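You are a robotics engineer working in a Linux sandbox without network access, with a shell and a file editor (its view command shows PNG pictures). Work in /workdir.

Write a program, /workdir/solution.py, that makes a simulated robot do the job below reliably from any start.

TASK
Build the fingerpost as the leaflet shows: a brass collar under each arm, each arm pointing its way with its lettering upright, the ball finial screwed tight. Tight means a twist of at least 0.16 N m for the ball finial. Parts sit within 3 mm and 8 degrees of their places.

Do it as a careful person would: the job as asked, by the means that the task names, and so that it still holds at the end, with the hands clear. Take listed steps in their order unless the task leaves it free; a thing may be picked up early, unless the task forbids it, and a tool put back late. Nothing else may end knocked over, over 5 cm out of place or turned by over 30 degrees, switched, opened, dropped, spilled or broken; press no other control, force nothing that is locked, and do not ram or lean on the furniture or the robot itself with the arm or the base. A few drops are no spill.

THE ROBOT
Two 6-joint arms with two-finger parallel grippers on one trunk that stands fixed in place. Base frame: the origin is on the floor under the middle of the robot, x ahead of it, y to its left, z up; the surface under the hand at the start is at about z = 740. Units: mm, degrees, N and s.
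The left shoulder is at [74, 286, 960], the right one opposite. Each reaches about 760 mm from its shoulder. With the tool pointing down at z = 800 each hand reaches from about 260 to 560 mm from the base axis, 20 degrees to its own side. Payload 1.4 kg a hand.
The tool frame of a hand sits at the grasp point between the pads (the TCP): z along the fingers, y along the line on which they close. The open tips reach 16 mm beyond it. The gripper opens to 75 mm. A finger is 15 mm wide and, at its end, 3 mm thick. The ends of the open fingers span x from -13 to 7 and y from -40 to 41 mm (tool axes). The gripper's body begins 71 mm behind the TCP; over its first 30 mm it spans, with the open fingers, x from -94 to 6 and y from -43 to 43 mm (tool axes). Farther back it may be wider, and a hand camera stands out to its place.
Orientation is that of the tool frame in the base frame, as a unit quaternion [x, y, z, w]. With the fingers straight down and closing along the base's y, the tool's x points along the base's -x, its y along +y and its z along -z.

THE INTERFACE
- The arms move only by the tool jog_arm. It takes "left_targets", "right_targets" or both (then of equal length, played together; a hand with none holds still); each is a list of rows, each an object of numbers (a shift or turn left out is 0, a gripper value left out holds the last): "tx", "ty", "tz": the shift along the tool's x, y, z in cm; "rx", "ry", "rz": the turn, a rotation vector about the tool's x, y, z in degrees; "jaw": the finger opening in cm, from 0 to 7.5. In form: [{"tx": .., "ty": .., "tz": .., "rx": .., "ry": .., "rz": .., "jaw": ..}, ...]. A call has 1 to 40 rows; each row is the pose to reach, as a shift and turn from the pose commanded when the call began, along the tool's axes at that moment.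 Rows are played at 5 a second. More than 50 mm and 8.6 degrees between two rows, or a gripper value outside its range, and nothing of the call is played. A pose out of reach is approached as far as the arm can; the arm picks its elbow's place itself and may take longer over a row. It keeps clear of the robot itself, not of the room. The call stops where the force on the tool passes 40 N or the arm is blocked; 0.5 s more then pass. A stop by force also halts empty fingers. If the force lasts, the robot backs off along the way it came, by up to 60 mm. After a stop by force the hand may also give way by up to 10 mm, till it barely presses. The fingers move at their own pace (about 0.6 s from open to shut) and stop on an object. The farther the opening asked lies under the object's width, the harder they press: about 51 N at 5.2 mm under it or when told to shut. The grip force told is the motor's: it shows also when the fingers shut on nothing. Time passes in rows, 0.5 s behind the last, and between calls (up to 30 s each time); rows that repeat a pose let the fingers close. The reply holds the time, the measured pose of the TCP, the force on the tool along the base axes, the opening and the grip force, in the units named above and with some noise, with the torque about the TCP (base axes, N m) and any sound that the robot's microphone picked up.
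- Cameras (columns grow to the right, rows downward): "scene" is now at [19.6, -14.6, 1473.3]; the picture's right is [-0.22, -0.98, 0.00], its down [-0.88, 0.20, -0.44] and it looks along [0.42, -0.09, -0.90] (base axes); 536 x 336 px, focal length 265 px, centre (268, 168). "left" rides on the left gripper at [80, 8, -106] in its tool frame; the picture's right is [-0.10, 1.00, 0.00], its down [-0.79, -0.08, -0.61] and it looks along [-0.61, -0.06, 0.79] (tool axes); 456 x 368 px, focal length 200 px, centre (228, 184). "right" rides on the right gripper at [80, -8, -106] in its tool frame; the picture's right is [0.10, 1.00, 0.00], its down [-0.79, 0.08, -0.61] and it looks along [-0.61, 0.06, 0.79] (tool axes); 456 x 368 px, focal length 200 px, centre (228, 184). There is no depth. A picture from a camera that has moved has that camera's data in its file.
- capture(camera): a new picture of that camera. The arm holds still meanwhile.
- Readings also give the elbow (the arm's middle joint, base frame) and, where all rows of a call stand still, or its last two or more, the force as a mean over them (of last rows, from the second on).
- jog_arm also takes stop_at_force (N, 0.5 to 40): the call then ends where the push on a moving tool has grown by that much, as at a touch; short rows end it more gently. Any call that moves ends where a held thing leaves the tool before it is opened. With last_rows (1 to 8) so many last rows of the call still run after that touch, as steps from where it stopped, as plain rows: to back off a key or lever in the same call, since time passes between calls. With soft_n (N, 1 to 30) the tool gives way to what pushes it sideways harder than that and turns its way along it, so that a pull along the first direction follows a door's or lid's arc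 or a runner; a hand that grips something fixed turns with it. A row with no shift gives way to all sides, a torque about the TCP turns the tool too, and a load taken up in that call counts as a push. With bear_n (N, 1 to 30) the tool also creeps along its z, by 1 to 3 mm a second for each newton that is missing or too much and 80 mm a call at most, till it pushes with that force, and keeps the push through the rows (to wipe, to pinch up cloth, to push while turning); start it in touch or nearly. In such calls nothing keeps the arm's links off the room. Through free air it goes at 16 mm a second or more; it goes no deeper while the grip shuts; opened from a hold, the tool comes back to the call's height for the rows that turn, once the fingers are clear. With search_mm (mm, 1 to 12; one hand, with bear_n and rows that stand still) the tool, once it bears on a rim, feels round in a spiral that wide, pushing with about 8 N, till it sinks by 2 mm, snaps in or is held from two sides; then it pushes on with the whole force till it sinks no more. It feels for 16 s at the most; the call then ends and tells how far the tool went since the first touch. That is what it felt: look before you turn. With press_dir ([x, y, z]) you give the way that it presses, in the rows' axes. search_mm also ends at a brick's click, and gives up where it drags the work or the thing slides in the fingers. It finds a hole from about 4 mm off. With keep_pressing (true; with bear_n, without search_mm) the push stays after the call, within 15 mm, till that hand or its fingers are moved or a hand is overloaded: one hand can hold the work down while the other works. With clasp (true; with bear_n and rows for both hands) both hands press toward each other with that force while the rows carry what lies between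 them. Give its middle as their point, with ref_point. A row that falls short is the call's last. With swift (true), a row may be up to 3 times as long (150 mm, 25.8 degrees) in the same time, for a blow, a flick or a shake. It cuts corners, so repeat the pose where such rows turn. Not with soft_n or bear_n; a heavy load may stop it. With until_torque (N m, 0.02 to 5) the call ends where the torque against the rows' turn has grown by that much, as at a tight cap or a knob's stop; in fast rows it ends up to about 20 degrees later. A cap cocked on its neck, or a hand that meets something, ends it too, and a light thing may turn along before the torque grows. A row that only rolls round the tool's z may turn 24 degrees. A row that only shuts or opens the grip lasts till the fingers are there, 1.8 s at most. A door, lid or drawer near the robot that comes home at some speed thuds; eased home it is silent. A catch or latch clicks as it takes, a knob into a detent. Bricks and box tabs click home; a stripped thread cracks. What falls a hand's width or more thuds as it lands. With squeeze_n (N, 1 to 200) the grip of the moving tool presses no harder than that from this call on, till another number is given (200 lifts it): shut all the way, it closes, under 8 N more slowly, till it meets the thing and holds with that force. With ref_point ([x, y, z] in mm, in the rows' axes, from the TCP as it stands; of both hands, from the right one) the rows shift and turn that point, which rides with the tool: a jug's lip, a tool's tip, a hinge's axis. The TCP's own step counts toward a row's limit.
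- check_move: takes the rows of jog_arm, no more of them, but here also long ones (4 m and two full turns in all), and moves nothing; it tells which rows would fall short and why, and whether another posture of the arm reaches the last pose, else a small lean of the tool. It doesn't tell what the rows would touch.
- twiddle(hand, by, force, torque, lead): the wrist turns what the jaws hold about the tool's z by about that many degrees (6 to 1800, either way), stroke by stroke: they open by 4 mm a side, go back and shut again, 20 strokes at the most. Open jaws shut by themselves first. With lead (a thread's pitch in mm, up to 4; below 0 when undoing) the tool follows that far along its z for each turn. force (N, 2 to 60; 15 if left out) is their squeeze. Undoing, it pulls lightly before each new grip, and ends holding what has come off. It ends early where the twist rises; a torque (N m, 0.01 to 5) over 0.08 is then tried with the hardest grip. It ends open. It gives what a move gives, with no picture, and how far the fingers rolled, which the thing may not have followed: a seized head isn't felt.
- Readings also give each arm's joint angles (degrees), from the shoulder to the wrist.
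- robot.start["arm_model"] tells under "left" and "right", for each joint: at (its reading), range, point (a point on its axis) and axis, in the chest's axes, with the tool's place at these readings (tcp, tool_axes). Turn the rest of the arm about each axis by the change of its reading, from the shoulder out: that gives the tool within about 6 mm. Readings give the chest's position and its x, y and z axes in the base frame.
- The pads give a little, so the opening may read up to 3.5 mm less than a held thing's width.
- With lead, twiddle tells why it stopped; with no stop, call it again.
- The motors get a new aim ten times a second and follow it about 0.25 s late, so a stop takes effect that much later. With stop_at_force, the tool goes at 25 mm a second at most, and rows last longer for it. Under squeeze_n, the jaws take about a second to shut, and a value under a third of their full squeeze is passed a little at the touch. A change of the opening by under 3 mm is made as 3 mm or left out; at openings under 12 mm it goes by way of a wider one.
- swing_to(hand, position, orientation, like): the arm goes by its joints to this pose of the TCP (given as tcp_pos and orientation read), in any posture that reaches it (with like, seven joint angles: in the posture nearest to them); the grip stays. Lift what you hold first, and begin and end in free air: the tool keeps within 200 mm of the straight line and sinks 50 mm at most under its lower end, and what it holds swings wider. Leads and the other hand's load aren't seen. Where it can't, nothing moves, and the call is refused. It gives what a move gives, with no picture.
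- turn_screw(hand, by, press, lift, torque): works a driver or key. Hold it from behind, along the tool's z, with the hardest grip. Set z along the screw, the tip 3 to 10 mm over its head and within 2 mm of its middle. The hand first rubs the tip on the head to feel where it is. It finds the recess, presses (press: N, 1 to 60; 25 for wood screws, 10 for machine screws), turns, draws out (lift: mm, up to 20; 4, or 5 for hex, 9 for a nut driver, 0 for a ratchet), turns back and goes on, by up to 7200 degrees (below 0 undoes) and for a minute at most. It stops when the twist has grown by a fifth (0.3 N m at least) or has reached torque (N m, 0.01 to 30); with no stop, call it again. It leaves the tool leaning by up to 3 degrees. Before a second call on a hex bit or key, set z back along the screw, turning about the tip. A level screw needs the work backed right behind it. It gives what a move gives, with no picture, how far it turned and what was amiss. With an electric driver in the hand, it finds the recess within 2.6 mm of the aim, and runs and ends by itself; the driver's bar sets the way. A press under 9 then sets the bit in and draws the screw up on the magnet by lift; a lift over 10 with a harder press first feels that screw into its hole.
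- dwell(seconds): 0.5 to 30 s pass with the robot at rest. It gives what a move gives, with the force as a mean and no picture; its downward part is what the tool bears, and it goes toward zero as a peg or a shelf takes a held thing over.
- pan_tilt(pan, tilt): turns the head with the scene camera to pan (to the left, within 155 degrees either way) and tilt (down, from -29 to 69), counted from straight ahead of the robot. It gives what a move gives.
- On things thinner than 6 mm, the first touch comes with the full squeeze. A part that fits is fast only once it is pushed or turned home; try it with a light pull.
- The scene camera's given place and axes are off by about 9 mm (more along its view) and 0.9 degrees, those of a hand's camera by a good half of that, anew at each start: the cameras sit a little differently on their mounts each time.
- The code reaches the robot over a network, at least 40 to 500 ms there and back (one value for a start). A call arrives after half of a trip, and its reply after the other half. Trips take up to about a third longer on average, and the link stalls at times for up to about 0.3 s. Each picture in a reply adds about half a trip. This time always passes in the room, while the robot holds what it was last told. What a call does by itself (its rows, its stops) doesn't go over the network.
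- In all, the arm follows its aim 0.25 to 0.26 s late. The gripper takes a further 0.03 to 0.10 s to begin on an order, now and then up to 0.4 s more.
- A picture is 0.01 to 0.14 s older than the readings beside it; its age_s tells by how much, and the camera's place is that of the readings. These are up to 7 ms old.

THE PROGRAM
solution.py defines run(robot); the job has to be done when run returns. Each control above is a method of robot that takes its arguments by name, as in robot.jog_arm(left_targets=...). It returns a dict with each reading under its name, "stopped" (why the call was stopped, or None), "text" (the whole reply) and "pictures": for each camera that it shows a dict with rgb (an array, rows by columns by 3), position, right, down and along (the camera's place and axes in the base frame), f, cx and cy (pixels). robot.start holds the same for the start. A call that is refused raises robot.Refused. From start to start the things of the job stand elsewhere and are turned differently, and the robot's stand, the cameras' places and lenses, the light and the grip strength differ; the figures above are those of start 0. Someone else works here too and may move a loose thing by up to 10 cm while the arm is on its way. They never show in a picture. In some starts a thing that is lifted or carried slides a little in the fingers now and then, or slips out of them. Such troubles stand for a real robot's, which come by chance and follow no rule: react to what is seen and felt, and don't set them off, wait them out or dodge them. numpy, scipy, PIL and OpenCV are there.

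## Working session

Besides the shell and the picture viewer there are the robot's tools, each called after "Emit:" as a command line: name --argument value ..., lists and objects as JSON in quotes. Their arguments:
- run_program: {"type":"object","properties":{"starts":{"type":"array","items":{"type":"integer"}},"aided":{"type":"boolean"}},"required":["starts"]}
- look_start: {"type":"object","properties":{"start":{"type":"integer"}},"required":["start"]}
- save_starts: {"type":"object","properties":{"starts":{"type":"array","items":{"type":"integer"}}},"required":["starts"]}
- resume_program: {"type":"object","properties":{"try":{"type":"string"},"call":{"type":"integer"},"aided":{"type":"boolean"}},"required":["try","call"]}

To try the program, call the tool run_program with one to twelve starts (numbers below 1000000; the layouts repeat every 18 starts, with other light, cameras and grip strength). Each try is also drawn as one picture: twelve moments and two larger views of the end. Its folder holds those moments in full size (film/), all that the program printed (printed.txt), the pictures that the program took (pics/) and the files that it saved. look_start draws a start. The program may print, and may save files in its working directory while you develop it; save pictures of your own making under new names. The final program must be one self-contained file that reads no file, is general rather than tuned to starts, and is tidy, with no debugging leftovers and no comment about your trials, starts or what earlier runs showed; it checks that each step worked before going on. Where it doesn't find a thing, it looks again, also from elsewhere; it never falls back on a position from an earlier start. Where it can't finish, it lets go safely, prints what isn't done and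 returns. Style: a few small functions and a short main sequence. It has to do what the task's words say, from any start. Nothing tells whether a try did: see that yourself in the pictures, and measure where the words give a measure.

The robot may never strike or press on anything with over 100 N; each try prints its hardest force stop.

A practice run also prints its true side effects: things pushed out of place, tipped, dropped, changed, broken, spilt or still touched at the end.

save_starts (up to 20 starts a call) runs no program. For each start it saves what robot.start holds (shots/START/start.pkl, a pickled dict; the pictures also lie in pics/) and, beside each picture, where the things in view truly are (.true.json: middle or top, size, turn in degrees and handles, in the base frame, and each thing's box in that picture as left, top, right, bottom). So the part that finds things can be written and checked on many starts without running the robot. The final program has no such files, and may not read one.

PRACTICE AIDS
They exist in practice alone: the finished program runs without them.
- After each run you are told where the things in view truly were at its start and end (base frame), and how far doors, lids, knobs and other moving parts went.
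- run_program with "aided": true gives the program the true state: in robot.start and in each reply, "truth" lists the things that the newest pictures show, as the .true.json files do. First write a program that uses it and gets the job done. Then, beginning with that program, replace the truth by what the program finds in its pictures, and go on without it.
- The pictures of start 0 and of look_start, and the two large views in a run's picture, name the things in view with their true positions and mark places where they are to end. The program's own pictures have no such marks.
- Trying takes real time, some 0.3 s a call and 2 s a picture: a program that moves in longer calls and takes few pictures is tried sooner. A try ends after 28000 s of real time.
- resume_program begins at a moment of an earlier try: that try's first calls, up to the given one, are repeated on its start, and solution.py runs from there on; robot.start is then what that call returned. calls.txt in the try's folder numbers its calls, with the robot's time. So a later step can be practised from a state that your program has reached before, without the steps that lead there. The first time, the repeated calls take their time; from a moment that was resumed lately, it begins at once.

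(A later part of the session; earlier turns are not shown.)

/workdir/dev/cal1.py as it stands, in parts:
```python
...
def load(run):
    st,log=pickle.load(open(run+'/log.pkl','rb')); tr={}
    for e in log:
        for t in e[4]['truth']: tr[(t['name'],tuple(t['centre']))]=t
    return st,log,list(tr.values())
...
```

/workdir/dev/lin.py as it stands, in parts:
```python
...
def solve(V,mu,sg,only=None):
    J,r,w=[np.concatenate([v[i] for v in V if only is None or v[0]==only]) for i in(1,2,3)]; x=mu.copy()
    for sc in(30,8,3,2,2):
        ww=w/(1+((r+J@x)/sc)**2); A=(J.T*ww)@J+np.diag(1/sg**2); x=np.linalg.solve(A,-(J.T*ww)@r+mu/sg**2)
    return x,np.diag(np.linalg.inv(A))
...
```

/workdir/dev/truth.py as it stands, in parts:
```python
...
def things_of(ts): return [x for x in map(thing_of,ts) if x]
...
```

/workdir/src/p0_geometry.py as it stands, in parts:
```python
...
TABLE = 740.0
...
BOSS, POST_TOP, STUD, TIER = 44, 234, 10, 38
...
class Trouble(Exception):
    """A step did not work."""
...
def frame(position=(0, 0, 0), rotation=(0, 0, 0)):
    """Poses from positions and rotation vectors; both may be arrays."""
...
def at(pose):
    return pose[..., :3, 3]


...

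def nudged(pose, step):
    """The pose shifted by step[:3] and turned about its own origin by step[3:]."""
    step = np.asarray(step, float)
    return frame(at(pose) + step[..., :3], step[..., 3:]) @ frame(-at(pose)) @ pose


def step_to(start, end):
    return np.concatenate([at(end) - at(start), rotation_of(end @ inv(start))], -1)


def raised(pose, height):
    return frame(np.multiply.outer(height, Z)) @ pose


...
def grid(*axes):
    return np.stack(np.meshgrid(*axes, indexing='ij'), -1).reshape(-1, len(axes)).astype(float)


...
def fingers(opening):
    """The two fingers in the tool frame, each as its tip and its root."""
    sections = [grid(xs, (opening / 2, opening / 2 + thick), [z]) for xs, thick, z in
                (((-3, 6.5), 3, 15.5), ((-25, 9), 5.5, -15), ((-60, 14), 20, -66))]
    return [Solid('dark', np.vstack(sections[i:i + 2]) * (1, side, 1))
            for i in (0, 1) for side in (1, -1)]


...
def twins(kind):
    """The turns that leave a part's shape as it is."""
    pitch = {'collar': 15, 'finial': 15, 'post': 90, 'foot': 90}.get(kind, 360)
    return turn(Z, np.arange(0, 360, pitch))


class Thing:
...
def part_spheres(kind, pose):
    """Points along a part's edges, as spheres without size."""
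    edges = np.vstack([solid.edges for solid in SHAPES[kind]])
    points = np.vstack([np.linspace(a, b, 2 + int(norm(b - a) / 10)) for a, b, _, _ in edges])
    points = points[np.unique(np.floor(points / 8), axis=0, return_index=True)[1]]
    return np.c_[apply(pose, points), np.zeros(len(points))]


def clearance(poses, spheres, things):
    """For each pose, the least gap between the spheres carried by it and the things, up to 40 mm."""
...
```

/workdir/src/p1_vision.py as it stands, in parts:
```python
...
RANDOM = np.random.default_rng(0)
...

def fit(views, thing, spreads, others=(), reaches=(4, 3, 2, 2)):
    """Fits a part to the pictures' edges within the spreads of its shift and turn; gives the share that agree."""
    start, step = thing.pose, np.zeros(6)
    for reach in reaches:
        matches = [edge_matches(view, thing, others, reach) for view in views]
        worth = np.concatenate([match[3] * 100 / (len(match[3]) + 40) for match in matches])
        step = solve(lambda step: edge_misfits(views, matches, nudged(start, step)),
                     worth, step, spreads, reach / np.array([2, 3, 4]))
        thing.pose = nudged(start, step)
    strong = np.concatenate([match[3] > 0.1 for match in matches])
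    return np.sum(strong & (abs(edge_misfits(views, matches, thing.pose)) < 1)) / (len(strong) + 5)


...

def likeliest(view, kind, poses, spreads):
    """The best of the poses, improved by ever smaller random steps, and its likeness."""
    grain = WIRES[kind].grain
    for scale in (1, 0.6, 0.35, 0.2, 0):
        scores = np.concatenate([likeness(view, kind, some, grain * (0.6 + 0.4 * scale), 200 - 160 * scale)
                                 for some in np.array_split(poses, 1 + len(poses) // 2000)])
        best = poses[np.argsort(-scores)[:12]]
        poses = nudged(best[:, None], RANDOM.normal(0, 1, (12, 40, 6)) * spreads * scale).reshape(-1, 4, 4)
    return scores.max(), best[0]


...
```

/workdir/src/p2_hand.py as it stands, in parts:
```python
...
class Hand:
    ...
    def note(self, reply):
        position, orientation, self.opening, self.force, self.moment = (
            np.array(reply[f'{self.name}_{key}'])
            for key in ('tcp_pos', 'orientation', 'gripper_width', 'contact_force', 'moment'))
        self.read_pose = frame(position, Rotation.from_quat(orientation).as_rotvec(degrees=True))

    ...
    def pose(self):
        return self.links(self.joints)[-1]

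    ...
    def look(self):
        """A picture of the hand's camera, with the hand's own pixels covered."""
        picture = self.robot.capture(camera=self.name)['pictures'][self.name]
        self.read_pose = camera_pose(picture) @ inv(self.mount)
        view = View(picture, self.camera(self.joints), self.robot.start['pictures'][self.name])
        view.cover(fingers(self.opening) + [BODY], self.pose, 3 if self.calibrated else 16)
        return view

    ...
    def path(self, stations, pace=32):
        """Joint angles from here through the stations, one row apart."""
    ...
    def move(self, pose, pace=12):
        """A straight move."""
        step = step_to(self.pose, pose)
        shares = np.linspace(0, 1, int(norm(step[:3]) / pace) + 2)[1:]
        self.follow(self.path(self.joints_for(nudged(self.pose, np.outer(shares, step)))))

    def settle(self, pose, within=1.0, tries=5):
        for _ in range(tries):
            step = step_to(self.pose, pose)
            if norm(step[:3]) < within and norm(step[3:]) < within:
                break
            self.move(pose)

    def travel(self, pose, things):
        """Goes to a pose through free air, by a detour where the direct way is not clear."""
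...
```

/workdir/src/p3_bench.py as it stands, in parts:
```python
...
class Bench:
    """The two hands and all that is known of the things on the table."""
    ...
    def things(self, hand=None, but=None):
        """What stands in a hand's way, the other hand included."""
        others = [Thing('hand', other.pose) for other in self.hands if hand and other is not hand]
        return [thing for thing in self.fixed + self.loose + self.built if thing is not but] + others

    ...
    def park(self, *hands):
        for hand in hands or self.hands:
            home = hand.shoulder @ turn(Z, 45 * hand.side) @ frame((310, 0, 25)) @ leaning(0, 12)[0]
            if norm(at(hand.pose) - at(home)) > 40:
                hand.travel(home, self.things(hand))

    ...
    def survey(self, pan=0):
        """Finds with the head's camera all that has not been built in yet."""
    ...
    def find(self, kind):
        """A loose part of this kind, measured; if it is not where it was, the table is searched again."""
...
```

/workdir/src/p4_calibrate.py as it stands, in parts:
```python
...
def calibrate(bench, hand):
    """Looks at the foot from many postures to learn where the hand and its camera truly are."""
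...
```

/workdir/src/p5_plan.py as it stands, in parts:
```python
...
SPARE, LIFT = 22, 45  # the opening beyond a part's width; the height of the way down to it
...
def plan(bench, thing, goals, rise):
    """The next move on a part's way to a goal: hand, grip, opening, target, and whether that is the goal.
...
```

```bash
cd /workdir/src; python - <<'E'
s=open('p0_geometry.py').read()
s=s.replace('''def nudged(pose, step):
    """The pose shifted by step[:3] and turned about its own origin by step[3:]."""
    step = np.asarray(step, float)
    return frame(at(pose) + step[..., :3], step[..., 3:]) @ frame(-at(pose)) @ pose''','''def nudged(pose, step, pivot=None):
    """The pose shifted by step[:3] and turned by step[3:], about the pivot or else its own origin."""
    step, pivot = np.asarray(step, float), at(pose) if pivot is None else pivot
    return frame(pivot + step[..., :3], step[..., 3:]) @ frame(-pivot) @ pose''')
open('p0_geometry.py','w').write(s)
s=open('p1_vision.py').read()
s=s.replace("others=(), reaches=(4, 3, 2, 2)):","others=(), reaches=(4, 3, 2, 2), pivot=None):").replace("nudged(start, step)","nudged(start, step, pivot)")
s=s.replace("def likeliest(view, kind, poses, spreads):","def likeliest(view, kind, poses, spreads, pivot=None):").replace("* spreads * scale).reshape(-1, 4, 4)","* spreads * scale, pivot).reshape(-1, 4, 4)")
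open('p1_vision.py','w').write(s)
E
cat > p6_steps.py <<'E'
from p5_plan import *
# ---------------------------------------------------------------- taking and putting down

def pick(bench, hand, thing, grip, opening):
    """Takes a part, after a last look from just above it."""
    bench.park(*[other for other in bench.hands if other is not hand])
    hand.travel(raised(thing.pose @ grip, LIFT), bench.things(hand))
    hand.jaw(opening)
    hand.settle(raised(thing.pose @ grip, LIFT - 10), 3)
    view, pivot = hand.look(), at(thing.pose @ grip)
    guesses = nudged(thing.pose, RANDOM.normal(0, 1, (300, 6)) * (4, 4, 2, 0, 0, 1), pivot)
    rivals = [Thing(thing.kind, pose) for pose in (
        thing.pose, likeliest(view, thing.kind, guesses, np.array([1.5, 1.5, 1, 0, 0, 0.5]), pivot)[1])]
    shares = [fit([view], rival, [4, 4, 3, 0.5, 0.5, 2], bench.built, pivot=pivot) for rival in rivals]
    dbg('pregrasp', thing.kind, np.round(shares, 2).tolist(), step_to(thing.pose, rivals[np.argmax(shares)].pose), error=rivals[np.argmax(shares)], view=view)  # dev
    if max(shares) < 0.5:
        raise Trouble(f'the {thing.kind} part has moved')
    thing.pose = rivals[np.argmax(shares)].pose
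    hand.settle(raised(thing.pose @ grip, 16), 1.5)
    hand.settle(thing.pose @ grip, 1, 3)
    dbg('  grip', step_to(hand.pose, thing.pose @ grip), hand.force)  # dev
    hand.jaw(0)
    if hand.opening < 6:
        raise Trouble(f'the fingers missed the {thing.kind} part')
    bench.loose.remove(thing)
    hand.held = Thing(thing.kind, inv(grip))
    hand.settle(raised(hand.pose, LIFT), 8, 3)
    dbg('  lifted', hand.opening, hand.force)  # dev


def inspect(hand, view):
    """Measures how the part lies in the fingers."""
    world, view.pose = view.pose, inv(hand.pose) @ view.pose
    held, pad = hand.held, 8 * Z
    guesses = nudged(held.pose, RANDOM.normal(0, 1, (400, 6)) * (2.5, 1, 2.5, 0, 6, 0), pad)
    rivals = [Thing(held.kind, pose) for pose in (
        held.pose, likeliest(view, held.kind, guesses, np.array([1, 0.5, 1, 0, 2, 0]), pad)[1])]
    shares = [fit([view], rival, [2, 1.5, 2, 0.7, 4, 0.7], pivot=pad) for rival in rivals]
    view.pose = world
    dbg('  inspect', np.round(shares, 2).tolist(), step_to(held.pose, rivals[np.argmax(shares)].pose))  # dev
    if max(shares) > 0.4:
        hand.held = rivals[np.argmax(shares)]


def let_go(hand, opening):
    """Opens the fingers and draws them back; gives the part as it was left."""
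    thing, hand.held = Thing(hand.held.kind, hand.pose @ hand.held.pose), None
    hand.jaw(opening)
    hand.move(hand.pose @ frame(-50 * Z))
    return thing


def put(bench, hand, target, opening):
    """Sets the held part down on the table."""
    hand.travel(raised(target @ inv(hand.held.pose), LIFT), bench.things(hand))
    if hand.held.kind == 'finial' or target[2, 0] > 0.7:
        inspect(hand, hand.look())
    hand.settle(raised(target @ inv(hand.held.pose), 10), 2, 3)
    hand.move(raised(target @ inv(hand.held.pose), -4), 4)
    dbg('  put', step_to(hand.pose @ hand.held.pose, target), hand.force)  # dev
    bench.loose.append(let_go(hand, opening))
    bench.loose[-1].pose = target


def take(bench, kind, goals, rise=LIFT):
    """Takes a part with a grip that suits one of the goals; gives the hand, the goal and the opening."""
    for _ in range(5):
        thing = bench.find(kind)
        hand, grip, opening, target, is_goal = plan(bench, thing, goals, rise)
        pick(bench, hand, thing, grip, opening)
        if is_goal:
            return hand, target, opening
        put(bench, hand, target, opening)
    raise Trouble(f'the {kind} part does not come to lie within reach')


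# ---------------------------------------------------------------- the steps of the leaflet

def place_foot(bench):
    """Sets the foot where both hands reach the top of the post."""
    foot = next(thing for thing in bench.loose if thing.kind == 'foot')
    ideal = np.array([max(385, bench.edge + 60), 0, TABLE])
    places = frame(ideal + grid(range(0, 41, 10), range(-80, 81, 10), [0]))
    room = clearance(places, part_spheres('foot', np.eye(4)) + (0, 0, 0, 20), bench.things(but=foot))
    best = places[np.argmax(room - norm(at(places) - ideal, axis=1) / 3)]
    put(bench, *take(bench, 'foot', best @ twins('foot')))
    foot = bench.find('foot')
    bench.loose.remove(foot)
    bench.built.append(foot)
E
cat > ../dev/harness.py <<'E'
"""dev only: truth comparison, logging, checkpoints"""
import builtins,time,os,copy
from truth import *
class Spy:
    def __init__(s,robot): s._r=robot; s.start=robot.start; s.Refused=robot.Refused; s.n=0; s.t=0; s.truth=[]; s.last=None; s.pics=[]
    def __getattr__(s,k):
        f=getattr(s._r,k)
        def g(**a):
            r=f(**a); s.n+=1; s.t=r.get('time',s.t)
            if 'truth' in r and k=='capture': T=r['truth']; s.raw=T if isinstance(T,list) else T['things']; s.truth=things_of(s.raw)
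            if k=='capture': s.pics.append((s.n,a['camera'],r['pictures'][a['camera']]))
            else:
                s.last=r
                x=[l for l in r['text'].split('\n') if l and not l.startswith(('left','right','time','chest','head'))]
                if x: print('      [%d] %s'%(s.n,' | '.join(x)[:200]))
            del s.pics[:-3]
            return r
        return g
SPY=[None]; OFF=[np.zeros(3)]; SAVED=[0]
def true_of(t):
    c=[u for u in SPY[0].truth if u.kind==t.kind]
    return min(c,key=lambda u:norm(u.middle-t.middle)) if c else None
def err(t):
    u=true_of(t)
    if u is None: return ''
    d=t.middle-u.middle; ax=2 if t.kind in('post','finial') else 0
    a=np.degrees(np.arccos(np.clip(t.pose[:3,ax]@u.pose[:3,ax],-1,1)))
    return 'ERR %s'%(d-OFF[0])+('' if t.kind in('collar','finial','tray') else ' %.1f'%a)
def save(tag,**k):
    for v in k.values():
        for w in (v if isinstance(v,list) else [v]):
            if hasattr(w,'shades'): w.shades={}
    def small(v):
        if isinstance(v,list): return [small(w) for w in v]
        if hasattr(v,'shades'): w=copy.copy(v); w.rgb=np.float16(v.rgb); w.neutral=(np.dstack([-np.diff(np.log(v.rgb+.05)),np.log(v.rgb+.05).max(2)])-v.tints)[0,0]; w.tints=None; w.free=np.uint8(v.free); return w.__dict__
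        if hasattr(v,'kind'): return (v.kind,v.pose)
        return v
    os.makedirs('d',exist_ok=True); SAVED[0]+=1
    pickle.dump({a:small(b) for a,b in dict(k,truth=SPY[0].truth).items()},open('d/%04d_%s.pkl'%(SPY[0].n,tag),'wb'))
def dbg(*a,error=None,view=None):
    if a[0]=='calibrated' and a[1]=='right' and true_of(error): OFF[0]=error.middle-true_of(error).middle; a=a+('OFF',OFF[0])
    print('%4d %4.0fs'%(SPY[0].n,SPY[0].t),*a,err(error) if error is not None else '',flush=True)
    if view is not None: save(a[0].strip(),view=view,thing=error)
builtins.dbg=dbg; builtins.save=save
def checkpoint(bench,tag):
    r=bench.robot; bench.robot=None
    for h in bench.hands: h.robot=None
    pickle.dump((bench,r.start,OFF[0],r.n),open('cp_%s.pkl'%tag,'wb')); bench.robot=r
    for h in bench.hands: h.robot=r
    dbg('CHECKPOINT',tag,'cpu %.0f'%time.process_time())
def restore(robot,f):
    bench,st,OFF[0],n=pickle.load(open(f,'rb')); r=SPY[0]=Spy(robot); r.start=st; r.n=n; bench.robot=r
    rep=r.dwell(seconds=.5)
    for h in bench.hands: h.robot=r; h.note(rep)
    return bench
def spy(robot): SPY[0]=Spy(robot); return SPY[0]
E
cat > ../solution.py <<'E'
import sys; sys.path.insert(0,'/workdir/dev')
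from harness import *
from p6_steps import *
def run(robot):
    b=Bench(spy(robot)); b.survey()
    for h in b.hands: calibrate(b,h); b.park()
    checkpoint(b,'cal')
    place_foot(b); checkpoint(b,'foot')
    foot=b.built[0]
    hand,goal,op=take(b,'post',raised(foot.pose,POST_TOP)@twins('post'),50)
    hand.travel(raised(goal@inv(hand.held.pose),45),b.things(hand)); hand.settle(raised(goal@inv(hand.held.pose),42))
    b.goal=goal
    v=hand.look(); inspect(hand,v); dbg('hover',error=Thing('post',hand.pose@hand.held.pose),view=v)
    checkpoint(b,'post')
E
```

```text
(no output)
```

Emit:
run_program --starts '[0,12,16]' --aided true

```text
start 0: the program crashed; ended at 197 s after 108 calls; force stops 0; side effects: none; picture: runs/021_start0/film.png
truly, at the start (base frame, mm): iron signpost foot middle [417.0, -120.0, 762.0], turned 105.0 degrees; square post middle [388.0, -340.0, 758.0], turned 90.0 degrees; brass collar middle [491.0, -276.0, 746.0], turned 131.0 degrees; blue sign arm middle [436.0, 268.0, 757.0], turned -94.0 degrees; brass collar middle [298.0, -470.0, 750.0], turned 90.0 degrees; yellow sign arm middle [263.0, 279.0, 757.0], turned -94.0 degrees; brass collar middle [388.0, -410.0, 750.0], turned 90.0 degrees; green sign arm middle [646.0, 355.0, 753.0], turned 60.0 degrees; brass collar middle [388.0, -470.0, 750.0], turned 90.0 degrees; red sign arm middle [321.0, 275.0, 757.0], turned -94.0 degrees; brass collar middle [495.0, -374.0, 750.0], turned -175.0 degrees; white sign arm middle [379.0, 271.0, 757.0], turned -94.0 degrees; ball finial middle [514.0, -483.0, 759.0], turned 48.0 degrees; collar tray middle [388.0, -405.0, 746.0], turned -90.0 degrees; sign arm tray middle [379.0, 270.0, 746.0], turned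 -94.0 degrees; fingerpost leaflet middle [701.0, -101.0, 873.0], turned -98.0 degrees
truly, at the end (base frame, mm): iron signpost foot middle [380.0, 1.0, 762.0], turned 90.0 degrees; square post middle [300.0, -109.0, 746.0], turned -129.0 degrees; brass collar middle [491.0, -276.0, 746.0], turned 131.0 degrees; blue sign arm middle [436.0, 268.0, 757.0], turned -94.0 degrees; brass collar middle [298.0, -470.0, 750.0], turned 90.0 degrees; yellow sign arm middle [263.0, 279.0, 757.0], turned -94.0 degrees; brass collar middle [388.0, -410.0, 750.0], turned 90.0 degrees; green sign arm middle [646.0, 355.0, 753.0], turned 60.0 degrees; brass collar middle [388.0, -470.0, 750.0], turned 90.0 degrees; red sign arm middle [321.0, 275.0, 757.0], turned -94.0 degrees; brass collar middle [495.0, -374.0, 750.0], turned -175.0 degrees; white sign arm middle [379.0, 271.0, 757.0], turned -94.0 degrees; ball finial middle [514.0, -483.0, 759.0], turned 48.0 degrees; fingerpost leaflet middle [701.0, -101.0, 873.0], turned -98.0 degrees; collar tray middle [388.0, -405.0, 746.0], turned -90.0 degrees; sign arm tray middle [379.0, 270.0, 746.0], turned -94.0 degrees
t collar 0.79 [ 386.1 -473.4  749. ] 
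  95  152s spot collar 0.79 [ 386.5 -412.5  749. ] 
  95  152s spot collar 0.72 [ 495.9 -378.5  749. ] 
  95  152s spot collar 0.52 [ 492.9 -279.5  749. ] 
  95  152s spot collar 0.14 [812.4  29.7 749. ] 
  97  162s locate post 30 0.13 0.57 ERR [  61.2 -173.7   -0. ] 141.4
  97  162s locate post 130 0.1 0.53 ERR [  95.3 -173.6   -0. ] 140.4
 100  168s spot blue 0.42 [454.  335.4 756. ] 
 100  168s spot yellow 0.22 [337.3 342.4 755. ] 
 100  168s spot green 0.5 [629.3 307.3 756. ] 
 100  168s spot red 0.2 [393.1 343.  756. ] 
 100  168s spot white 0.21 [755.3  71.2 756. ] 
 100  168s spot post 0.31 [401.3 359.6 758. ] 
 100  168s spot finial 0.56 [ 517.8 -486.4  759. ] 
 100  168s spot collar 0.57 [ 391.7 -410.   749. ] 
 100  168s spot collar 0.55 [ 390.6 -471.3  749. ] 
 100  168s spot collar 0.56 [ 300.3 -470.4  749. ] 
 100  168s spot collar 0.53 [ 500.5 -376.   749. ] 
 100  168s spot collar 0.34 [ 495.9 -276.6  749. ] 
 102  178s locate post 30 0.31 0.39 ERR [ 81.4 366.2  12. ] 124.6
 102  178s locate post 130 0.38 0.51 ERR [ 80.8 358.   12. ] 55.0
 105  184s spot blue 0.4 [453.2 335.1 756. ] 
 105  184s spot yellow 0.63 [276.9 346.6 756. ] 
 105  184s spot green 0.5 [629.3 307.  756. ] 
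 105  184s spot red 0.49 [336.6 343.2 756. ] 
 105  184s spot white 0.22 [752.4  65.9 756. ] 
 105  184s spot post 0.12 [694.5   0.  758. ] 
 105  184s spot finial 0.57 [ 514.2 -486.4  759. ] 
 105  184s spot collar 0.71 [ 387.9 -472.3  749. ] 
 105  184s spot collar 0.7 [ 297.6 -471.3  749. ] 
 105  184s spot collar 0.65 [ 388.9 -411.4  749. ] 
 105  184s spot collar 0.56 [ 497.7 -376.7  749. ] 
 105  184s spot collar 0.36 [ 495.7 -278.3  749. ] 
 108  197s locate post 30 0.13 0.24 ERR [508.4 128.5  -0. ] 165.4
 108  197s locate post 130 0.21 0.35 ERR [486.5  96.3  -0. ] 164.1
Traceback (most recent call last):
  File "solution.py", line 10, in run
    hand,goal,op=take(b,'post',raised(foot.pose,POST_TOP)@twins('post'),50)
                 ~~~~^^^^^^^^^^^^^^^^^^^^^^^^^^^^^^^^^^^^^^^^^^^^^^^^^^^^^^
  File "/workdir/src/p6_steps.py", line 68, in take
    thing = bench.find(kind)
  File "/workdir/src/p3_bench.py", line 136, in find
    raise Trouble(f'no {kind} part in sight')
p0_geometry.Trouble: no post part in sight

start 12: the program crashed; ended at 109 s after 67 calls; force stops 0; side effects: none; picture: runs/021_start12/film.png
truly, at the start (base frame, mm): iron signpost foot middle [586.0, 40.0, 762.0], turned 62.0 degrees; square post middle [488.0, -190.0, 758.0], turned 90.0 degrees; brass collar middle [402.0, -52.0, 746.0], turned 146.0 degrees; blue sign arm middle [550.0, 430.0, 757.0], turned -85.0 degrees; brass collar middle [398.0, -320.0, 750.0], turned 90.0 degrees; yellow sign arm middle [377.0, 414.0, 757.0], turned -85.0 degrees; brass collar middle [488.0, -260.0, 750.0], turned 90.0 degrees; green sign arm middle [608.0, 436.0, 757.0], turned -85.0 degrees; brass collar middle [488.0, -320.0, 750.0], turned 90.0 degrees; red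 sign arm middle [435.0, 419.0, 757.0], turned -85.0 degrees; brass collar middle [485.0, -95.0, 746.0], turned -48.0 degrees; white sign arm middle [492.0, 425.0, 757.0], turned -85.0 degrees; ball finial middle [690.0, -183.0, 755.0], turned 97.0 degrees; sign arm tray middle [492.0, 424.0, 746.0], turned -85.0 degrees; collar tray middle [488.0, -255.0, 746.0], turned -90.0 degrees; orange t-shirt middle [647.0, -540.0, 775.0], its own corners (two of the hem, then the upper outer ends) [[567.0, -535.0, 742.0], [642.0, -517.0, 741.0], [664.0, -638.0, 741.0], [586.0, -467.0, 743.0]], the middle of its top edge [739.0, -592.0, 742.0], 17% lying open
truly, at the end (base frame, mm): iron signpost foot middle [399.0, 69.0, 762.0], turned 88.0 degrees; square post middle [488.0, -190.0, 758.0], turned 90.0 degrees; brass collar middle [402.0, -52.0, 746.0], turned 146.0 degrees; blue sign arm middle [550.0, 430.0, 757.0], turned -85.0 degrees; brass collar middle [398.0, -320.0, 750.0], turned 90.0 degrees; brass collar middle [488.0, -260.0, 750.0], turned 90.0 degrees; green sign arm middle [608.0, 436.0, 757.0], turned -85.0 degrees; brass collar middle [488.0, -320.0, 750.0], turned 90.0 degrees; brass collar middle [485.0, -95.0, 746.0], turned -48.0 degrees; ball finial middle [690.0, -183.0, 755.0], turned 97.0 degrees; collar tray middle [488.0, -255.0, 746.0], turned -90.0 degrees; sign arm tray middle [492.0, 424.0, 746.0], turned -85.0 degrees; fingerpost leaflet middle [815.0, 156.0, 873.0], turned -93.0 degrees; orange t-shirt middle [647.0, -540.0, 775.0], its own corners (two of the hem, then the upper outer ends) [[567.0, -535.0, 742.0], [642.0, -517.0, 741.0], [664.0, -638.0, 741.0], [586.0, -467.0, 743.0]], the middle of its top edge [739.0, -592.0, 742.0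], 17% lying open
cal [-34.2  30.3  69.5  45.5 -21.2 -27.8] 0.82 [ 22.  -20.4  -5.1  -4.5   0.8   3.5] 
  28   52s cal [-29.9  48.3  46.1  58.4 -14.  -26.9] 0.62 [ 17.  -15.8  -5.3  -4.9  -1.2   3.9] 
  30   54s cal [-28.5  34.5  77.2  29.2  -8.2 -11. ] 0.83 [ 19.5 -20.   -3.6  -4.5   1.1   3.1] 
  32   56s cal [-24.9  39.4  47.5  62.7   3.    4.1] 0.83 [ 12.4 -24.3  -5.2  -3.2   2.    4. ] 
  34   58s cal [-20.7  52.1  39.5  64.3  18.5  35.5] 0.74 [  8.3 -24.6  -6.1  -2.5   2.8   4. ] 
  36   60s cal [-17.   41.7  64.3  42.8  26.2  35.5] 0.74 [  9.8 -26.5  -3.1  -3.1   3.2   3.4] 
  38   62s cal [-12.   45.1  41.8  71.5  35.2  55.9] 0.87 [  2.6 -28.   -2.6  -2.4   3.4   3.5] 
  38   62s calibrated left 0.53 [ -0.1   1.3  -0.2   0.3  -1.6   5.  -10.5   1.8   2.3  -0.   -1.2  -0.    0.8  -0.7 -12.9  -0.   -0.   -0. ] ERR [ 0. -0. -0.] 0.7
  39   68s CHECKPOINT cal cpu 14 
  41   73s locate foot 30 0.42 0.75 ERR [-1.6 -0.8  0.2] 0.8
  41   73s plan foot hand 1 cost 0.6 take 0.2/0.0 w 60 final [385.  80. 740.] q [-25.  64.  42.  44.   3.  -4.] [-37.  30. 104.  20. -16. -39.] 
  45   77s pregrasp foot [0.75, 0.75] [-0.5 -0.6  0.8 -0.1 -0.1 -0.1] ERR [-2.2 -1.3  1. ] 0.8
  52   85s   grip [ 1.4 -0.3  2.3 -0.  -0.4  0.2] [ 2.2 -1.6 -1.5] 
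  56   92s   lifted 38.0 [ 11.5  -4.6 -16.3] 
  61   99s   put [-1.9  2.1 -0.8  0.   0.   0.1] [-8.6  6.8 -8.9] 
  65  104s locate foot 30 0.72 0.9 ERR [-2.1  0.5  0.3] 1.1
  65  104s CHECKPOINT foot cpu 16 
  67  108s locate post 30 0.76 0.97 ERR [-8.8 -2.2 -0.5] 179.2
  67  108s   beside tray 0.62 ERR [ 6.2 -0.6 -0.6]
  67  108s   beside rests 0.67 
  67  108s   beside collar 0.94 ERR [ 1.8 -2.9 -1.2]
  67  108s   beside collar 0.95 ERR [-2.5 -3.2  2.6]
Traceback (most recent call last):
  File "solution.py", line 10, in run
    hand,goal,op=take(b,'post',raised(foot.pose,POST_TOP)@twins('post'),50)
                 ~~~~^^^^^^^^^^^^^^^^^^^^^^^^^^^^^^^^^^^^^^^^^^^^^^^^^^^^^^
  File "/workdir/src/p6_steps.py", line 69, in take
    hand, grip, opening, target, is_goal = plan(bench, thing, goals, rise)
                                           ~~~~^^^^^^^^^^^^^^^^^^^^^^^^^^^
  File "/workdir/src/p5_plan.py", line 120, in plan
    raise Trouble(f'no way to take the {thing.kind} part')
p0_geometry.Trouble: no way to take the post part

start 16: the program crashed; ended at 218 s after 108 calls; force stops 0; side effects: none; picture: runs/021_start16/film.png
truly, at the start (base frame, mm): iron signpost foot middle [462.0, -4.0, 762.0], turned -12.0 degrees; square post middle [452.0, -193.0, 758.0], turned 93.0 degrees; brass collar middle [334.0, -37.0, 746.0], turned 78.0 degrees; blue sign arm middle [490.0, 409.0, 757.0], turned -101.0 degrees; brass collar middle [369.0, -328.0, 750.0], turned 93.0 degrees; yellow sign arm middle [319.0, 443.0, 757.0], turned -101.0 degrees; brass collar middle [456.0, -263.0, 750.0], turned 93.0 degrees; green sign arm middle [562.0, 380.0, 757.0], turned 75.0 degrees; brass collar middle [459.0, -323.0, 750.0], turned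 93.0 degrees; red sign arm middle [376.0, 432.0, 757.0], turned -101.0 degrees; brass collar middle [537.0, -105.0, 746.0], turned 95.0 degrees; white sign arm middle [433.0, 420.0, 757.0], turned -101.0 degrees; ball finial middle [594.0, -341.0, 759.0], turned 44.0 degrees; collar tray middle [456.0, -258.0, 746.0], turned -87.0 degrees; sign arm tray middle [433.0, 419.0, 746.0], turned -101.0 degrees
truly, at the end (base frame, mm): iron signpost foot middle [438.0, 81.0, 762.0], turned 1.0 degrees; square post middle [344.0, 15.0, 746.0], turned -129.0 degrees; brass collar middle [334.0, -37.0, 746.0], turned 78.0 degrees; blue sign arm middle [490.0, 409.0, 757.0], turned -101.0 degrees; brass collar middle [369.0, -328.0, 750.0], turned 93.0 degrees; yellow sign arm middle [319.0, 443.0, 757.0], turned -101.0 degrees; brass collar middle [456.0, -263.0, 750.0], turned 93.0 degrees; green sign arm middle [562.0, 380.0, 757.0], turned 75.0 degrees; brass collar middle [459.0, -323.0, 750.0], turned 93.0 degrees; red sign arm middle [376.0, 432.0, 757.0], turned -101.0 degrees; brass collar middle [537.0, -105.0, 746.0], turned 95.0 degrees; white sign arm middle [433.0, 420.0, 757.0], turned -101.0 degrees; ball finial middle [594.0, -341.0, 759.0], turned 30.0 degrees; sign arm tray middle [433.0, 419.0, 746.0], turned -101.0 degrees; orange t-shirt middle [597.0, -540.0, 775.0], its own corners (two of the hem, then the upper outer ends) [[516.0, -535.0, 742.0], [592.0, -517.0, 741.0], [613.0, -638.0, 741.0], [536.0, -467.0, 743.0]], the middle of its top edge [689.0, -593.0, 742.0], 17% lying open; collar tray middle [456.0, -258.0, 746.0], turned -87.0 degrees
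lar 0.74 [ 353.8 -336.5  749. ] 
  96  174s spot collar 0.73 [ 440.  -269.9  749. ] 
  96  174s spot collar 0.72 [ 443.7 -330.4  749. ] 
  96  174s spot collar 0.55 [315.2 -40.5 749. ] 
  96  174s spot collar 0.54 [ 519.  -107.6  749. ] 
  98  185s locate post 30 0.12 0.65 ERR [ 120.4 -150.9    0.1] 40.6
  98  185s locate post 130 0.1 0.33 ERR [ 281.8 -258.6   -0. ] 130.6
 101  194s spot blue 0.41 [493.2 476.  756. ] 
 101  194s spot yellow 0.09 [ 435.8 -320.9  756. ] 
 101  194s spot green 0.41 [539.2 329.3 756. ] 
 101  194s spot red 0.2 [356.3 375.8 756. ] 
 101  194s spot white 0.33 [436.  485.1 756. ] 
 101  194s spot post 0.15 [ 225.2 -697.3  758. ] 
 101  194s spot finial 0.58 [ 582.5 -345.2  759. ] 
 101  194s spot collar 0.61 [ 357.3 -329.7  749. ] 
 101  194s spot collar 0.49 [319.3 -34.8 749. ] 
 101  194s spot collar 0.5 [ 522.7 -103.4  749. ] 
 101  194s spot collar 0.19 [ 524.7 -468.7  749. ] 
 101  194s spot collar 0.2 [ 604.8 -465.6  749. ] 
 103  203s locate post 30 0.17 0.32 ERR [-112.3 -579.9   -0. ] 53.0
 103  203s locate post 130 0.18 0.25 ERR [-121.8 -734.1   -0. ] 35.2
 106  209s spot blue 0.41 [490.4 473.4 756. ] 
 106  209s spot yellow 0.66 [319.  508.7 756. ] 
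 106  209s spot green 0.41 [533.4 324.6 756. ] 
 106  209s spot red 0.58 [377.3 497.9 756. ] 
 106  209s spot white 0.39 [433.8 485.  756. ] 
 106  209s spot post 0.15 [212.2 247.4 758. ] 
 106  209s spot finial 0.59 [ 580.3 -348.   759. ] 
 106  209s spot collar 0.7 [ 355.  -332.2  749. ] 
 106  209s spot collar 0.63 [ 444.8 -326.9  749. ] 
 106  209s spot collar 0.61 [ 441.  -266.3  749. ] 
 106  209s spot collar 0.48 [315.7 -38.3 749. ] 
 106  209s spot collar 0.41 [ 520.2 -103.1  749. ] 
 108  218s locate post 30 0.18 0.36 ERR [-93.9 351.5  -0. ] 117.1
 108  218s locate post 130 0.17 0.37 ERR [-92.9 358.6  -0. ] 116.6
Traceback (most recent call last):
  File "solution.py", line 10, in run
    hand,goal,op=take(b,'post',raised(foot.pose,POST_TOP)@twins('post'),50)
                 ~~~~^^^^^^^^^^^^^^^^^^^^^^^^^^^^^^^^^^^^^^^^^^^^^^^^^^^^^^
  File "/workdir/src/p6_steps.py", line 68, in take
    thing = bench.find(kind)
  File "/workdir/src/p3_bench.py", line 136, in find
    raise Trouble(f'no {kind} part in sight')
p0_geometry.Trouble: no post part in sight
```

```bash
cd /workdir; sed -i "s|print('      \[%d\] %s'%(s.n,' \| '.join(x)\[:200\]))|out('      [%d] %s'%(s.n,' \| '.join(x)[:200]))|; s|    print('%4d %4.0fs'%(SPY\[0\].n,SPY\[0\].t),\*a,err(error) if error is not None else '',flush=True)|    out('%4d %4.0fs'%(SPY[0].n,SPY[0].t),*a,err(error) if error is not None else '')|; s|^class Spy:|def out(*a):\n    with open('log.txt','a') as f: print(*a,file=f)\nclass Spy:|" dev/harness.py; grep -n "out(" dev/harness.py; grep -v " cal \[" runs/021_start0/printed.txt | head -75 | cut -c1-200; grep -v " cal \[\|spot" runs/021_start16/printed.txt | head -32 | cut -c1-200
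```

```text
4:def out(*a):
17:                if x: out('      [%d] %s'%(s.n,' | '.join(x)[:200]))
44:    out('%4d %4.0fs'%(SPY[0].n,SPY[0].t),*a,err(error) if error is not None else '')
   4    8s spot leaflet 0.32 [ 599.9 -227.8  740. ] 
   4    8s spot tray 0.42 [ 384.3 -411.6  740. ] 
   4    8s spot tray 0.42 [385.5 272.3 740. ] 
   4    8s spot foot 0.81 [ 419.1 -123.9  740. ] 
   4    8s spot blue 0.4 [448.4 330.1 756. ] 
   4    8s spot yellow 0.63 [272.  342.4 756. ] 
   4    8s spot green 0.5 [624.2 302.4 756. ] 
   4    8s spot red 0.49 [330.9 339.  756. ] 
   4    8s spot white 0.38 [388.2 333.7 756. ] 
   4    8s spot post 0.49 [ 491.2 -350.7  758. ] 
   4    8s spot finial 0.58 [ 508.6 -491.4  759. ] 
   4    8s spot collar 0.72 [ 382.7 -476.9  749. ] 
   4    8s spot collar 0.69 [ 291.6 -475.7  749. ] 
   4    8s spot collar 0.63 [ 383.4 -416.2  749. ] 
   4    8s spot collar 0.46 [ 488.9 -283.4  749. ] 
   4    8s spot collar 0.48 [ 494.1 -384.4  749. ] 
  20   40s calibrated right 0.49 [-0.   1.3 -0.  -2.2 -0.5 -2.5 -0.6 -0.2  1.7 -0.  -1.1 -0.   0.5 -5.8 -2.3  0.4 -0.2 -0.3] OFF [7.4 1.  0. ] ERR [0. 0. 0.] 0.6
  20   40s plates [[4.57, 1.68, 1.66, 1.65]] 
  38   63s calibrated left 0.44 [ 0.   1.2 -0.3 -2.3  0.9 -0.  -2.7  1.6  2.6 -0.1 -1.2  0.   3.9 -2.4 -2.5  0.1 -0.1 -0.3] ERR [ 0. -0. -0.] 0.6
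  40   70s CHECKPOINT cal cpu 14 
  42   74s locate foot 30 0.72 0.91 ERR [ 0.2  0.1 -1.4] 0.6
  42   74s plan foot hand 0 cost 0.0 take 0.0/0.0 w 60 final [385.   0. 740.] q [27. 35. 94. 33.  4. 13.] [44. 42. 80. 45. 14. 45.] 
  47   78s pregrasp foot [0.81, 0.76] [0.2 0.4 0.6 0.  0.1 0.1] ERR [ 0.4  0.5 -0.8] 0.7
  51   82s   grip [-0.   1.   0.5 -0.1  0.1  0. ] [ 5.7  4.1 -3.7] 
  55   87s   lifted 38.0 [ -4.6  -2.6 -15.7] 
  60   93s   put [-2.4 -2.6 -4.7 -0.7  0.5  0.1] [  1.6   1.1 -13.6] 
  64   98s locate foot 30 0.82 0.94 ERR [-0.6 -1.2 -0.4] 0.2
  64   98s CHECKPOINT foot cpu 15 
  66  101s locate post 30 0.58 0.95 ERR [-3.9 -1.5  1.4] 179.5
  66  101s   beside tray 0.58 ERR [-5.8 -2.6  0. ]
  66  101s   beside rests 0.68 
  66  101s   beside collar 0.95 ERR [ 1.4 -1.6 -1.1]
  66  101s plan post hand 0 cost 5.3 take 0.0/0.0 w 34 stage [ 400.8 -186.6  746. ] q [-6. 43. 82. 57.  1. -3.] [ 49.  28. 113.  41.  -0. -90.] 
  70  106s pregrasp post [0.97, 0.98] [-11.6  -0.1   2.8   0.1   0.1   0.1] ERR [-15.5  -1.5   4. ] 179.5
  77  112s   grip [ 2.6  0.6  2.4 -0.2 -0.3  0. ] [-5.3  1.   0.2] 
  79  115s   lifted 11.2 [ 0.2 -0.5 -2.3] 
  83  123s   put [-2.  -1.  -3.4  0.1  0.3 -0.5] [-0.9 -2.1  7.7] 
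  87  130s locate post 30 0.24 0.92 ERR [ 7.8 -6.9  0.1] 179.5
  87  130s locate post 130 0.24 0.92 ERR [ 7.8 -6.9  0.1] 179.5
  90  136s spot blue 0.4 [453.6 335.2 756. ] 
  90  136s spot yellow 0.63 [277.2 347.3 756. ] 
  90  136s spot green 0.5 [629.4 307.4 756. ] 
  90  136s spot red 0.5 [336.3 344.2 756. ] 
  90  136s spot white 0.39 [393.3 338.3 756. ] 
  90  136s spot post 0.16 [652.  529.9 758. ] 
  90  136s spot finial 0.58 [ 513.8 -486.2  759. ] 
  90  136s spot collar 0.72 [ 388.2 -472.3  749. ] 
  90  136s spot collar 0.67 [ 297.1 -471.   749. ] 
  90  136s spot collar 0.66 [ 388.8 -411.4  749. ] 
  90  136s spot collar 0.61 [ 497.7 -376.8  749. ] 
  90  136s spot collar 0.42 [ 494.  -278.6  749. ] 
  92  146s locate post 30 0.2 0.71 ERR [394.7 732.2   0.2] 75.4
  92  146s locate post 130 0.2 0.69 ERR [421.5 752.    0.9] 104.6
  95  152s spot blue 0.41 [451.7 333.3 756. ] 
  95  152s spot yellow 0.59 [276.5 345.7 756. ] 
  95  152s spot green 0.5 [628.9 306.  756. ] 
  95  152s spot red 0.53 [335.5 341.2 756. ] 
  95  152s spot white 0.34 [392. 339. 756.] 
  95  152s spot post 0.14 [ 248.2 -272.5  758. ] 
  95  152s spot finial 0.57 [ 510.7 -485.2  759. ] 
  95  152s spot collar 0.79 [ 386.1 -473.4  749. ] 
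  95  152s spot collar 0.79 [ 386.5 -412.5  749. ] 
  95  152s spot collar 0.72 [ 495.9 -378.5  749. ] 
  95  152s spot collar 0.52 [ 492.9 -279.5  749. ] 
  95  152s spot collar 0.14 [812.4  29.7 749. ] 
  97  162s locate post 30 0.13 0.57 ERR [  61.2 -173.7   -0. ] 141.4
  97  162s locate post 130 0.1 0.53 ERR [  95.3 -173.6   -0. ] 140.4
 100  168s spot blue 0.42 [454.  335.4 756. ] 
 100  168s spot yellow 0.22 [337.3 342.4 755. ] 
 100  168s spot green 0.5 [629.3 307.3 756. ] 
 100  168s spot red 0.2 [393.1 343.  756. ] 
 100  168s spot white 0.21 [755.3  71.2 756. ] 
 100  168s spot post 0.31 [401.3 359.6 758. ] 
 100  168s spot finial 0.56 [ 517.8 -486.4  759. ] 
 100  168s spot collar 0.57 [ 391.7 -410.   749. ] 
  21   36s calibrated right 0.53 [ 0.   1.5  0.   3.9  1.2 -0.8  1.3  0.2  0.5 -0.  -1.   0.  -4.2  3.2  1.4  0.2 -0.1  0.1] OFF [-13.9  -2.    0. ] ERR [0. 0. 0.] 2.2
  21   36s plates [[6.31, 2.04, 2.05, 2.03]] 
  40   63s calibrated left 0.64 [ -0.7   1.3  -0.1  -1.9  -1.7  -0.2 -21.9  -0.7   2.9  -0.   -1.2  -0.3   0.2  -2.1   0.4  -0.1  -0.2  -0.1] ERR [ 0.1  0.  -0. ] 2.1
  42   69s CHECKPOINT cal cpu 14 
  45   76s locate foot 30 0.78 0.86 ERR [-0.6 -0.4 -0.4] 2.2
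  45   76s plan foot hand 1 cost 0.1 take 0.1/0.0 w 60 final [425.  80. 740.] q [-36.  56.  56.  52.  -5. -22.] [-30.  42.  81.  41.  -8. -29.] 
  51   90s pregrasp foot [0.82, 0.82] [ 0.7  0.  -0.2  0.1  0.1  0.1] ERR [ 0.2 -0.4 -0.6] 2.1
  53   92s   grip [-0.2 -0.1 -0.6 -0.1  0.2  0. ] [-3.8  2.9  1.7] 
  57   98s   lifted 37.9 [ -6.7   5.3 -15.5] 
  62  104s   put [-0.8  0.6 -0.9  0.1 -0.1 -0. ] [ -7.9   3.6 -10. ] 
  66  108s locate foot 30 0.73 0.94 ERR [-1.2  0.9 -0.1] 1.7
  66  108s CHECKPOINT foot cpu 15 
  68  112s locate post 30 0.62 0.98 ERR [-10.2  -0.2  -0.7] 178.3
  68  112s   beside tray 0.74 ERR [ 1.9 -0.3  0.7]
  68  112s   beside rests 0.6 
  68  112s   beside collar 0.94 ERR [-4.  -0.9 -1. ]
  68  112s plan post hand 0 cost 5.6 take 0.0/0.0 w 34 stage [418.  -68.3 746. ] q [14. 47. 72. 51. -1. 13.] [ 56.  44.  81.  50.  -7. -83.] 
  74  124s pregrasp post [0.98, 0.98] [-2.5 -1.1  3.4  0.1  0.1 -0.2] ERR [-12.7  -1.6   2.4] 178.1
  76  126s   grip [-0.2 -0.1  0.1 -0.1  0.1  0.1] [2.4 0.7 1.7] 
  79  129s   lifted 11.3 [-0.6  0.2 -1.9] 
  84  139s   put [-0.6 -0.5 -2.  -0.3  0.3 -0.1] [-0.5 -1.2  1.6] 
  88  145s locate post 30 0.23 0.81 ERR [ 8.3 -8.5  0.2] 178.4
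  88  145s locate post 130 0.23 0.81 ERR [ 8.3 -8.5  0.2] 178.4
  93  165s locate post 30 0.15 0.51 ERR [-109.9  -11.4   -0. ] 127.3
  93  165s locate post 130 0.15 0.51 ERR [-109.9   -6.3   -0. ] 127.2
  98  185s locate post 30 0.12 0.65 ERR [ 120.4 -150.9    0.1] 40.6
  98  185s locate post 130 0.1 0.33 ERR [ 281.8 -258.6   -0. ] 130.6
 103  203s locate post 30 0.17 0.32 ERR [-112.3 -579.9   -0. ] 53.0
 103  203s locate post 130 0.18 0.25 ERR [-121.8 -734.1   -0. ] 35.2
 108  218s locate post 30 0.18 0.36 ERR [-93.9 351.5  -0. ] 117.1
 108  218s locate post 130 0.17 0.37 ERR [-92.9 358.6  -0. ] 116.6
Traceback (most recent call last):
```

```bash
cd /workdir/dev; export OMP_NUM_THREADS=1; cat > t.py <<'E'
src=open('lin.py').read().split('for use in')[0]; exec(src)
on=np.isin(names,['base']); on[:15]=True; sg=np.where(on,wide,1e-4); sg[0]=2; sg[6:8]=12; mu=np.zeros(35); mu[1]=1.4; sg[1]=.3; b=np.flatnonzero(names=='base'); mu[b[1]]=-1.09; sg[b]=.2
np.set_printoptions(precision=1)
for k,V in S:
    x,v=solve(V,mu,sg); print(k,x[:6],x[6:9],x[9:12],x[12:15],'sd',np.sqrt(v[[0,6,7]]))
E
python t.py; grep -A0 " cal \[" ../runs/021_start16/printed.txt | head -8
```

```text
(0, 'right') [-0.2  1.2 -0.3 -1.4 -0.6 -2.5] [-5.7  0.6  1.8] [ 0.2 -6.6 -1.3] [ 0.2 -0.1 -0.3] sd [0.2 0.5 0.7]
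(0, 'left') [ 0.2  1.7 -1.  -1.7  0.5  0.8] [-12.4  -0.8   2.1] [ 5.5 -2.8  0.6] [ 0.1 -0.4 -0.8] sd [0.2 1.  0.8]
(1, 'right') [ 0.6  1.2 -0.1  2.   1.   2.8] [ 8.8 -3.7 -0.9] [-2.5 -3.5  3.7] [ 0.2 -0.2  0. ] sd [0.2 0.8 0.7]
(1, 'left') [-0.   1.5 -0.6  0.4 -0.9 -0.1] [-0.2 -1.2  0.4] [ 4.8 -0.7 -5.6] [-0.5 -0.1  0.1] sd [0.2 0.7 0.7]
(2, 'right') [-0.   1.   0.4  0.6 -0.7 -0.6] [ 5.5 -1.7  0.3] [-2.8  5.7 -2.9] [ 0.1 -0.2  0.3] sd [0.2 0.7 0.9]
(2, 'left') [ 0.5  1.6 -0.9 -2.6  0.5 -5. ] [-15.4   0.9   1.2] [-0.8 -0.5  3.9] [-0.4  0.  -0.3] sd [0.2 0.8 0.7]
(3, 'right') [ 0.1  1.1 -0.2  0.   0.9  1.8] [-0.5 -0.2  2.4] [2.1 1.4 4.5] [-0.3  0.2  0. ] sd [0.2 0.6 0.8]
(3, 'left') [-0.   1.7 -0.1  1.4  0.6 -3.7] [6.5 4.3 2. ] [-0.8 -1.4 -9.6] [ 0.2 -0.  -0.6] sd [0.2 1.  0.7]
(4, 'right') [ 0.2  1.4  0.4 -3.3 -0.5 -2.4] [-11.7  -0.8   5.4] [2.9 2.5 2.2] [-0.   0.1 -0.1] sd [0.2 0.7 0.8]
(4, 'left') [ 0.3  1.4 -0.6  2.1  0.3 -1.6] [ 7.4  0.  -0.5] [-5.3  1.1 -1.6] [ 0.3 -0.   0. ] sd [0.2 0.5 0.7]
(5, 'right') [-0.4  1.4 -0.9  1.6 -0.7  0.4] [ 2.2 -1.8 -2.5] [ 1.5 -1.3 -1.3] [-0.1  0.2 -0.4] sd [0.2 0.9 0.9]
(5, 'left') [ 0.5  1.2 -0.1  1.7  0.3  0.1] [ 7.3 -2.1 -0.4] [-9.  -2.3 -0.9] [-0.1 -0.1 -0.1] sd [0.2 0.8 1. ]
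(6, 'right') [ 0.2  1.4 -0.1  2.2 -1.   0.3] [ 8.7 -4.9  0. ] [ 1.8 -0.9  7.7] [-0.3 -0.8 -0.1] sd [0.2 0.8 1. ]
(6, 'left') [ 0.2  1.4 -0.2 -1.1  1.3  1. ] [-2.6  3.6  2.4] [-3.  -5.3 -5.1] [0.7 0.  0.2] sd [0.2 1.  1.3]
(7, 'right') [-0.6  1.3  0.  -0.1 -2.1  3.4] [ 1.1 -6.1  0.8] [2.4 6.4 6.3] [-0.1 -0.3 -0.2] sd [0.2 0.8 0.9]
(7, 'left') [ 0.4  1.4  0.3 -1.6  1.4 -0.8] [-5.   2.3  4.8] [-2.  -4.  -7.9] [-0.3  0.3 -0.4] sd [0.2 0.7 0.7]
(9, 'right') [-0.4  1.4  0.6  1.8 -1.5 -2.3] [10.2 -2.2  3.9] [-4.4 -3.2  0.6] [-0.2  0.5  0.2] sd [0.2 0.8 0.9]
(9, 'left') [-0.1  1.3 -0.  -1.   0.2  2.3] [-2.6  1.   1.8] [ 2.   0.1 -2. ] [-0.4 -0.   0. ] sd [0.2 0.7 0.6]
(10, 'right') [ 0.2  0.9  0.3  1.4  0.  -0.7] [ 7.6 -2.4 -0.4] [ 2.1 -4.7 -3.3] [-0.3  0.2  0.1] sd [0.2 0.7 0.7]
(10, 'left') [ 0.2  1.4  0.  -0.2  1.5 -5.1] [1.4 6.3 2.6] [-3.2  1.6 -8. ] [0.6 0.3 0. ] sd [0.2 0.7 0.7]
(11, 'right') [ 0.2  1.4 -0.2  0.1 -0.1 -1.4] [ 0.9 -1.8  1.5] [-1.7  1.4  4.4] [-0.3 -0.  -0.1] sd [0.2 0.7 0.9]
(11, 'left') [-0.9  1.6 -0.4  1.8 -3.4 -1.4] [ 5.9 -2.4  1. ] [ 3.8 -2.8  1.6] [0.2 0.3 0.1] sd [0.2 0.7 0.7]
(12, 'right') [-0.6  1.5 -0.1  1.3 -2.1  1.2] [ 6.2 -4.5  1.1] [-1.3 -1.3 -4.1] [-0.6 -0.2  0. ] sd [0.2 0.9 0.8]
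(12, 'left') [-0.5  1.5 -0.3  0.1 -1.8  5.4] [-0.1 -6.9  2.7] [  1.9  -2.1 -10.6] [-0.4 -0.3 -0.1] sd [0.2 0.6 0.6]
(13, 'right') [ 0.4  1.4 -0.6 -2.8  2.2 -3.6] [-13.6   6.5   2.2] [ 6.4 -1.8  5.1] [-0.1 -0.1  0.1] sd [0.2 0.9 0.7]
(13, 'left') [-0.4  1.5 -0.1 -1.3 -1.5  4.2] [-4.7 -5.   2.9] [1.7 1.7 5.1] [-0.2  0.1 -0.2] sd [0.2 0.6 0.7]
(14, 'right') [ 0.1  1.6  0.2 -1.  -0.2  2.5] [ 0.3 -3.1  4.7] [ 2.1 -4.6  1.7] [-0.1 -0.1 -0. ] sd [0.2 0.9 0.9]
(14, 'left') [-0.1  1.7 -0.3 -1.2  0.2 -2.3] [-5.6  2.6  5.1] [0.9 4.1 6.3] [-0.3  0.2 -0.1] sd [0.2 0.6 0.6]
(15, 'right') [ 0.2  1.4 -0.3  1.1 -0.5  1.6] [ 4.6 -2.6  0.1] [ 5.1  0.6 -2. ] [-0.3 -0.7  0. ] sd [0.2 1.  0.9]
(15, 'left') [ 0.2  1.9 -1.  -2.7 -0.3  1.5] [-14.   -2.8   5.7] [ 0.  -7.7  2.3] [-0.2  0.  -0. ] sd [0.2 0.6 0.8]
(16, 'left') [-0.2  1.3 -0.2 -1.9 -1.3 -1. ] [-10.   -1.5   1.9] [-0.2 -1.7  1.7] [0.3 0.1 0. ] sd [0.2 0.6 0.7]
(17, 'right') [-0.2  1.3  0.1 -2.5 -0.6  0.4] [-9.5 -1.2  2.7] [ 3.   1.3 -0. ] [0.1 0.  0.2] sd [0.2 0.7 0.9]
(17, 'left') [ 0.4  1.4 -0.   1.6  1.5 -1.3] [ 7.8  2.2 -0.7] [-2.5  2.4 13.3] [ 0.4 -0.3 -0.2] sd [0.2 0.8 0.6]
   7   23s cal [ 22.4  45.1  54.   74.3 -39.4 -80.3] 0.68 [ 4.8  3.6  7.2  1.3 -2.7 -1.9] 
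   9   25s cal [ 33.9  47.7  44.4  75.8 -18.  -54.6] 0.8 [ 0.9 12.   3.2  3.  -2.3 -2.3] 
  11   26s cal [ 23.3  20.7  82.   50.4 -30.2 -44.7] 0.79 [ 5.6 11.6 11.5  2.9 -2.2 -1.8] 
  13   29s cal [33.5 19.1 99.9 21.7 -8.  -8. ] 0.81 [-1.  15.9 13.4  3.6 -2.1 -1.3] 
  15   30s cal [37.1 39.3 43.9 75.4  1.5  6.8] 0.89 [ 3.7 23.9  5.3  3.4 -2.3 -1.8] 
  17   32s cal [38.1 23.4 73.7 53.9  3.7  7.5] 0.95 [ 4.1 23.9  8.4  3.6 -2.7 -1.7] 
  19   34s cal [47.4 25.3 87.9 36.7 27.6 40.2] 0.91 [-1.5 22.8  8.4  4.1 -2.5 -1.6] 
  21   36s cal [51.4 43.8 57.  70.9 38.6 78.6] 0.8 [ 0.9 23.6  0.5  4.3 -2.9 -1.8] 
```

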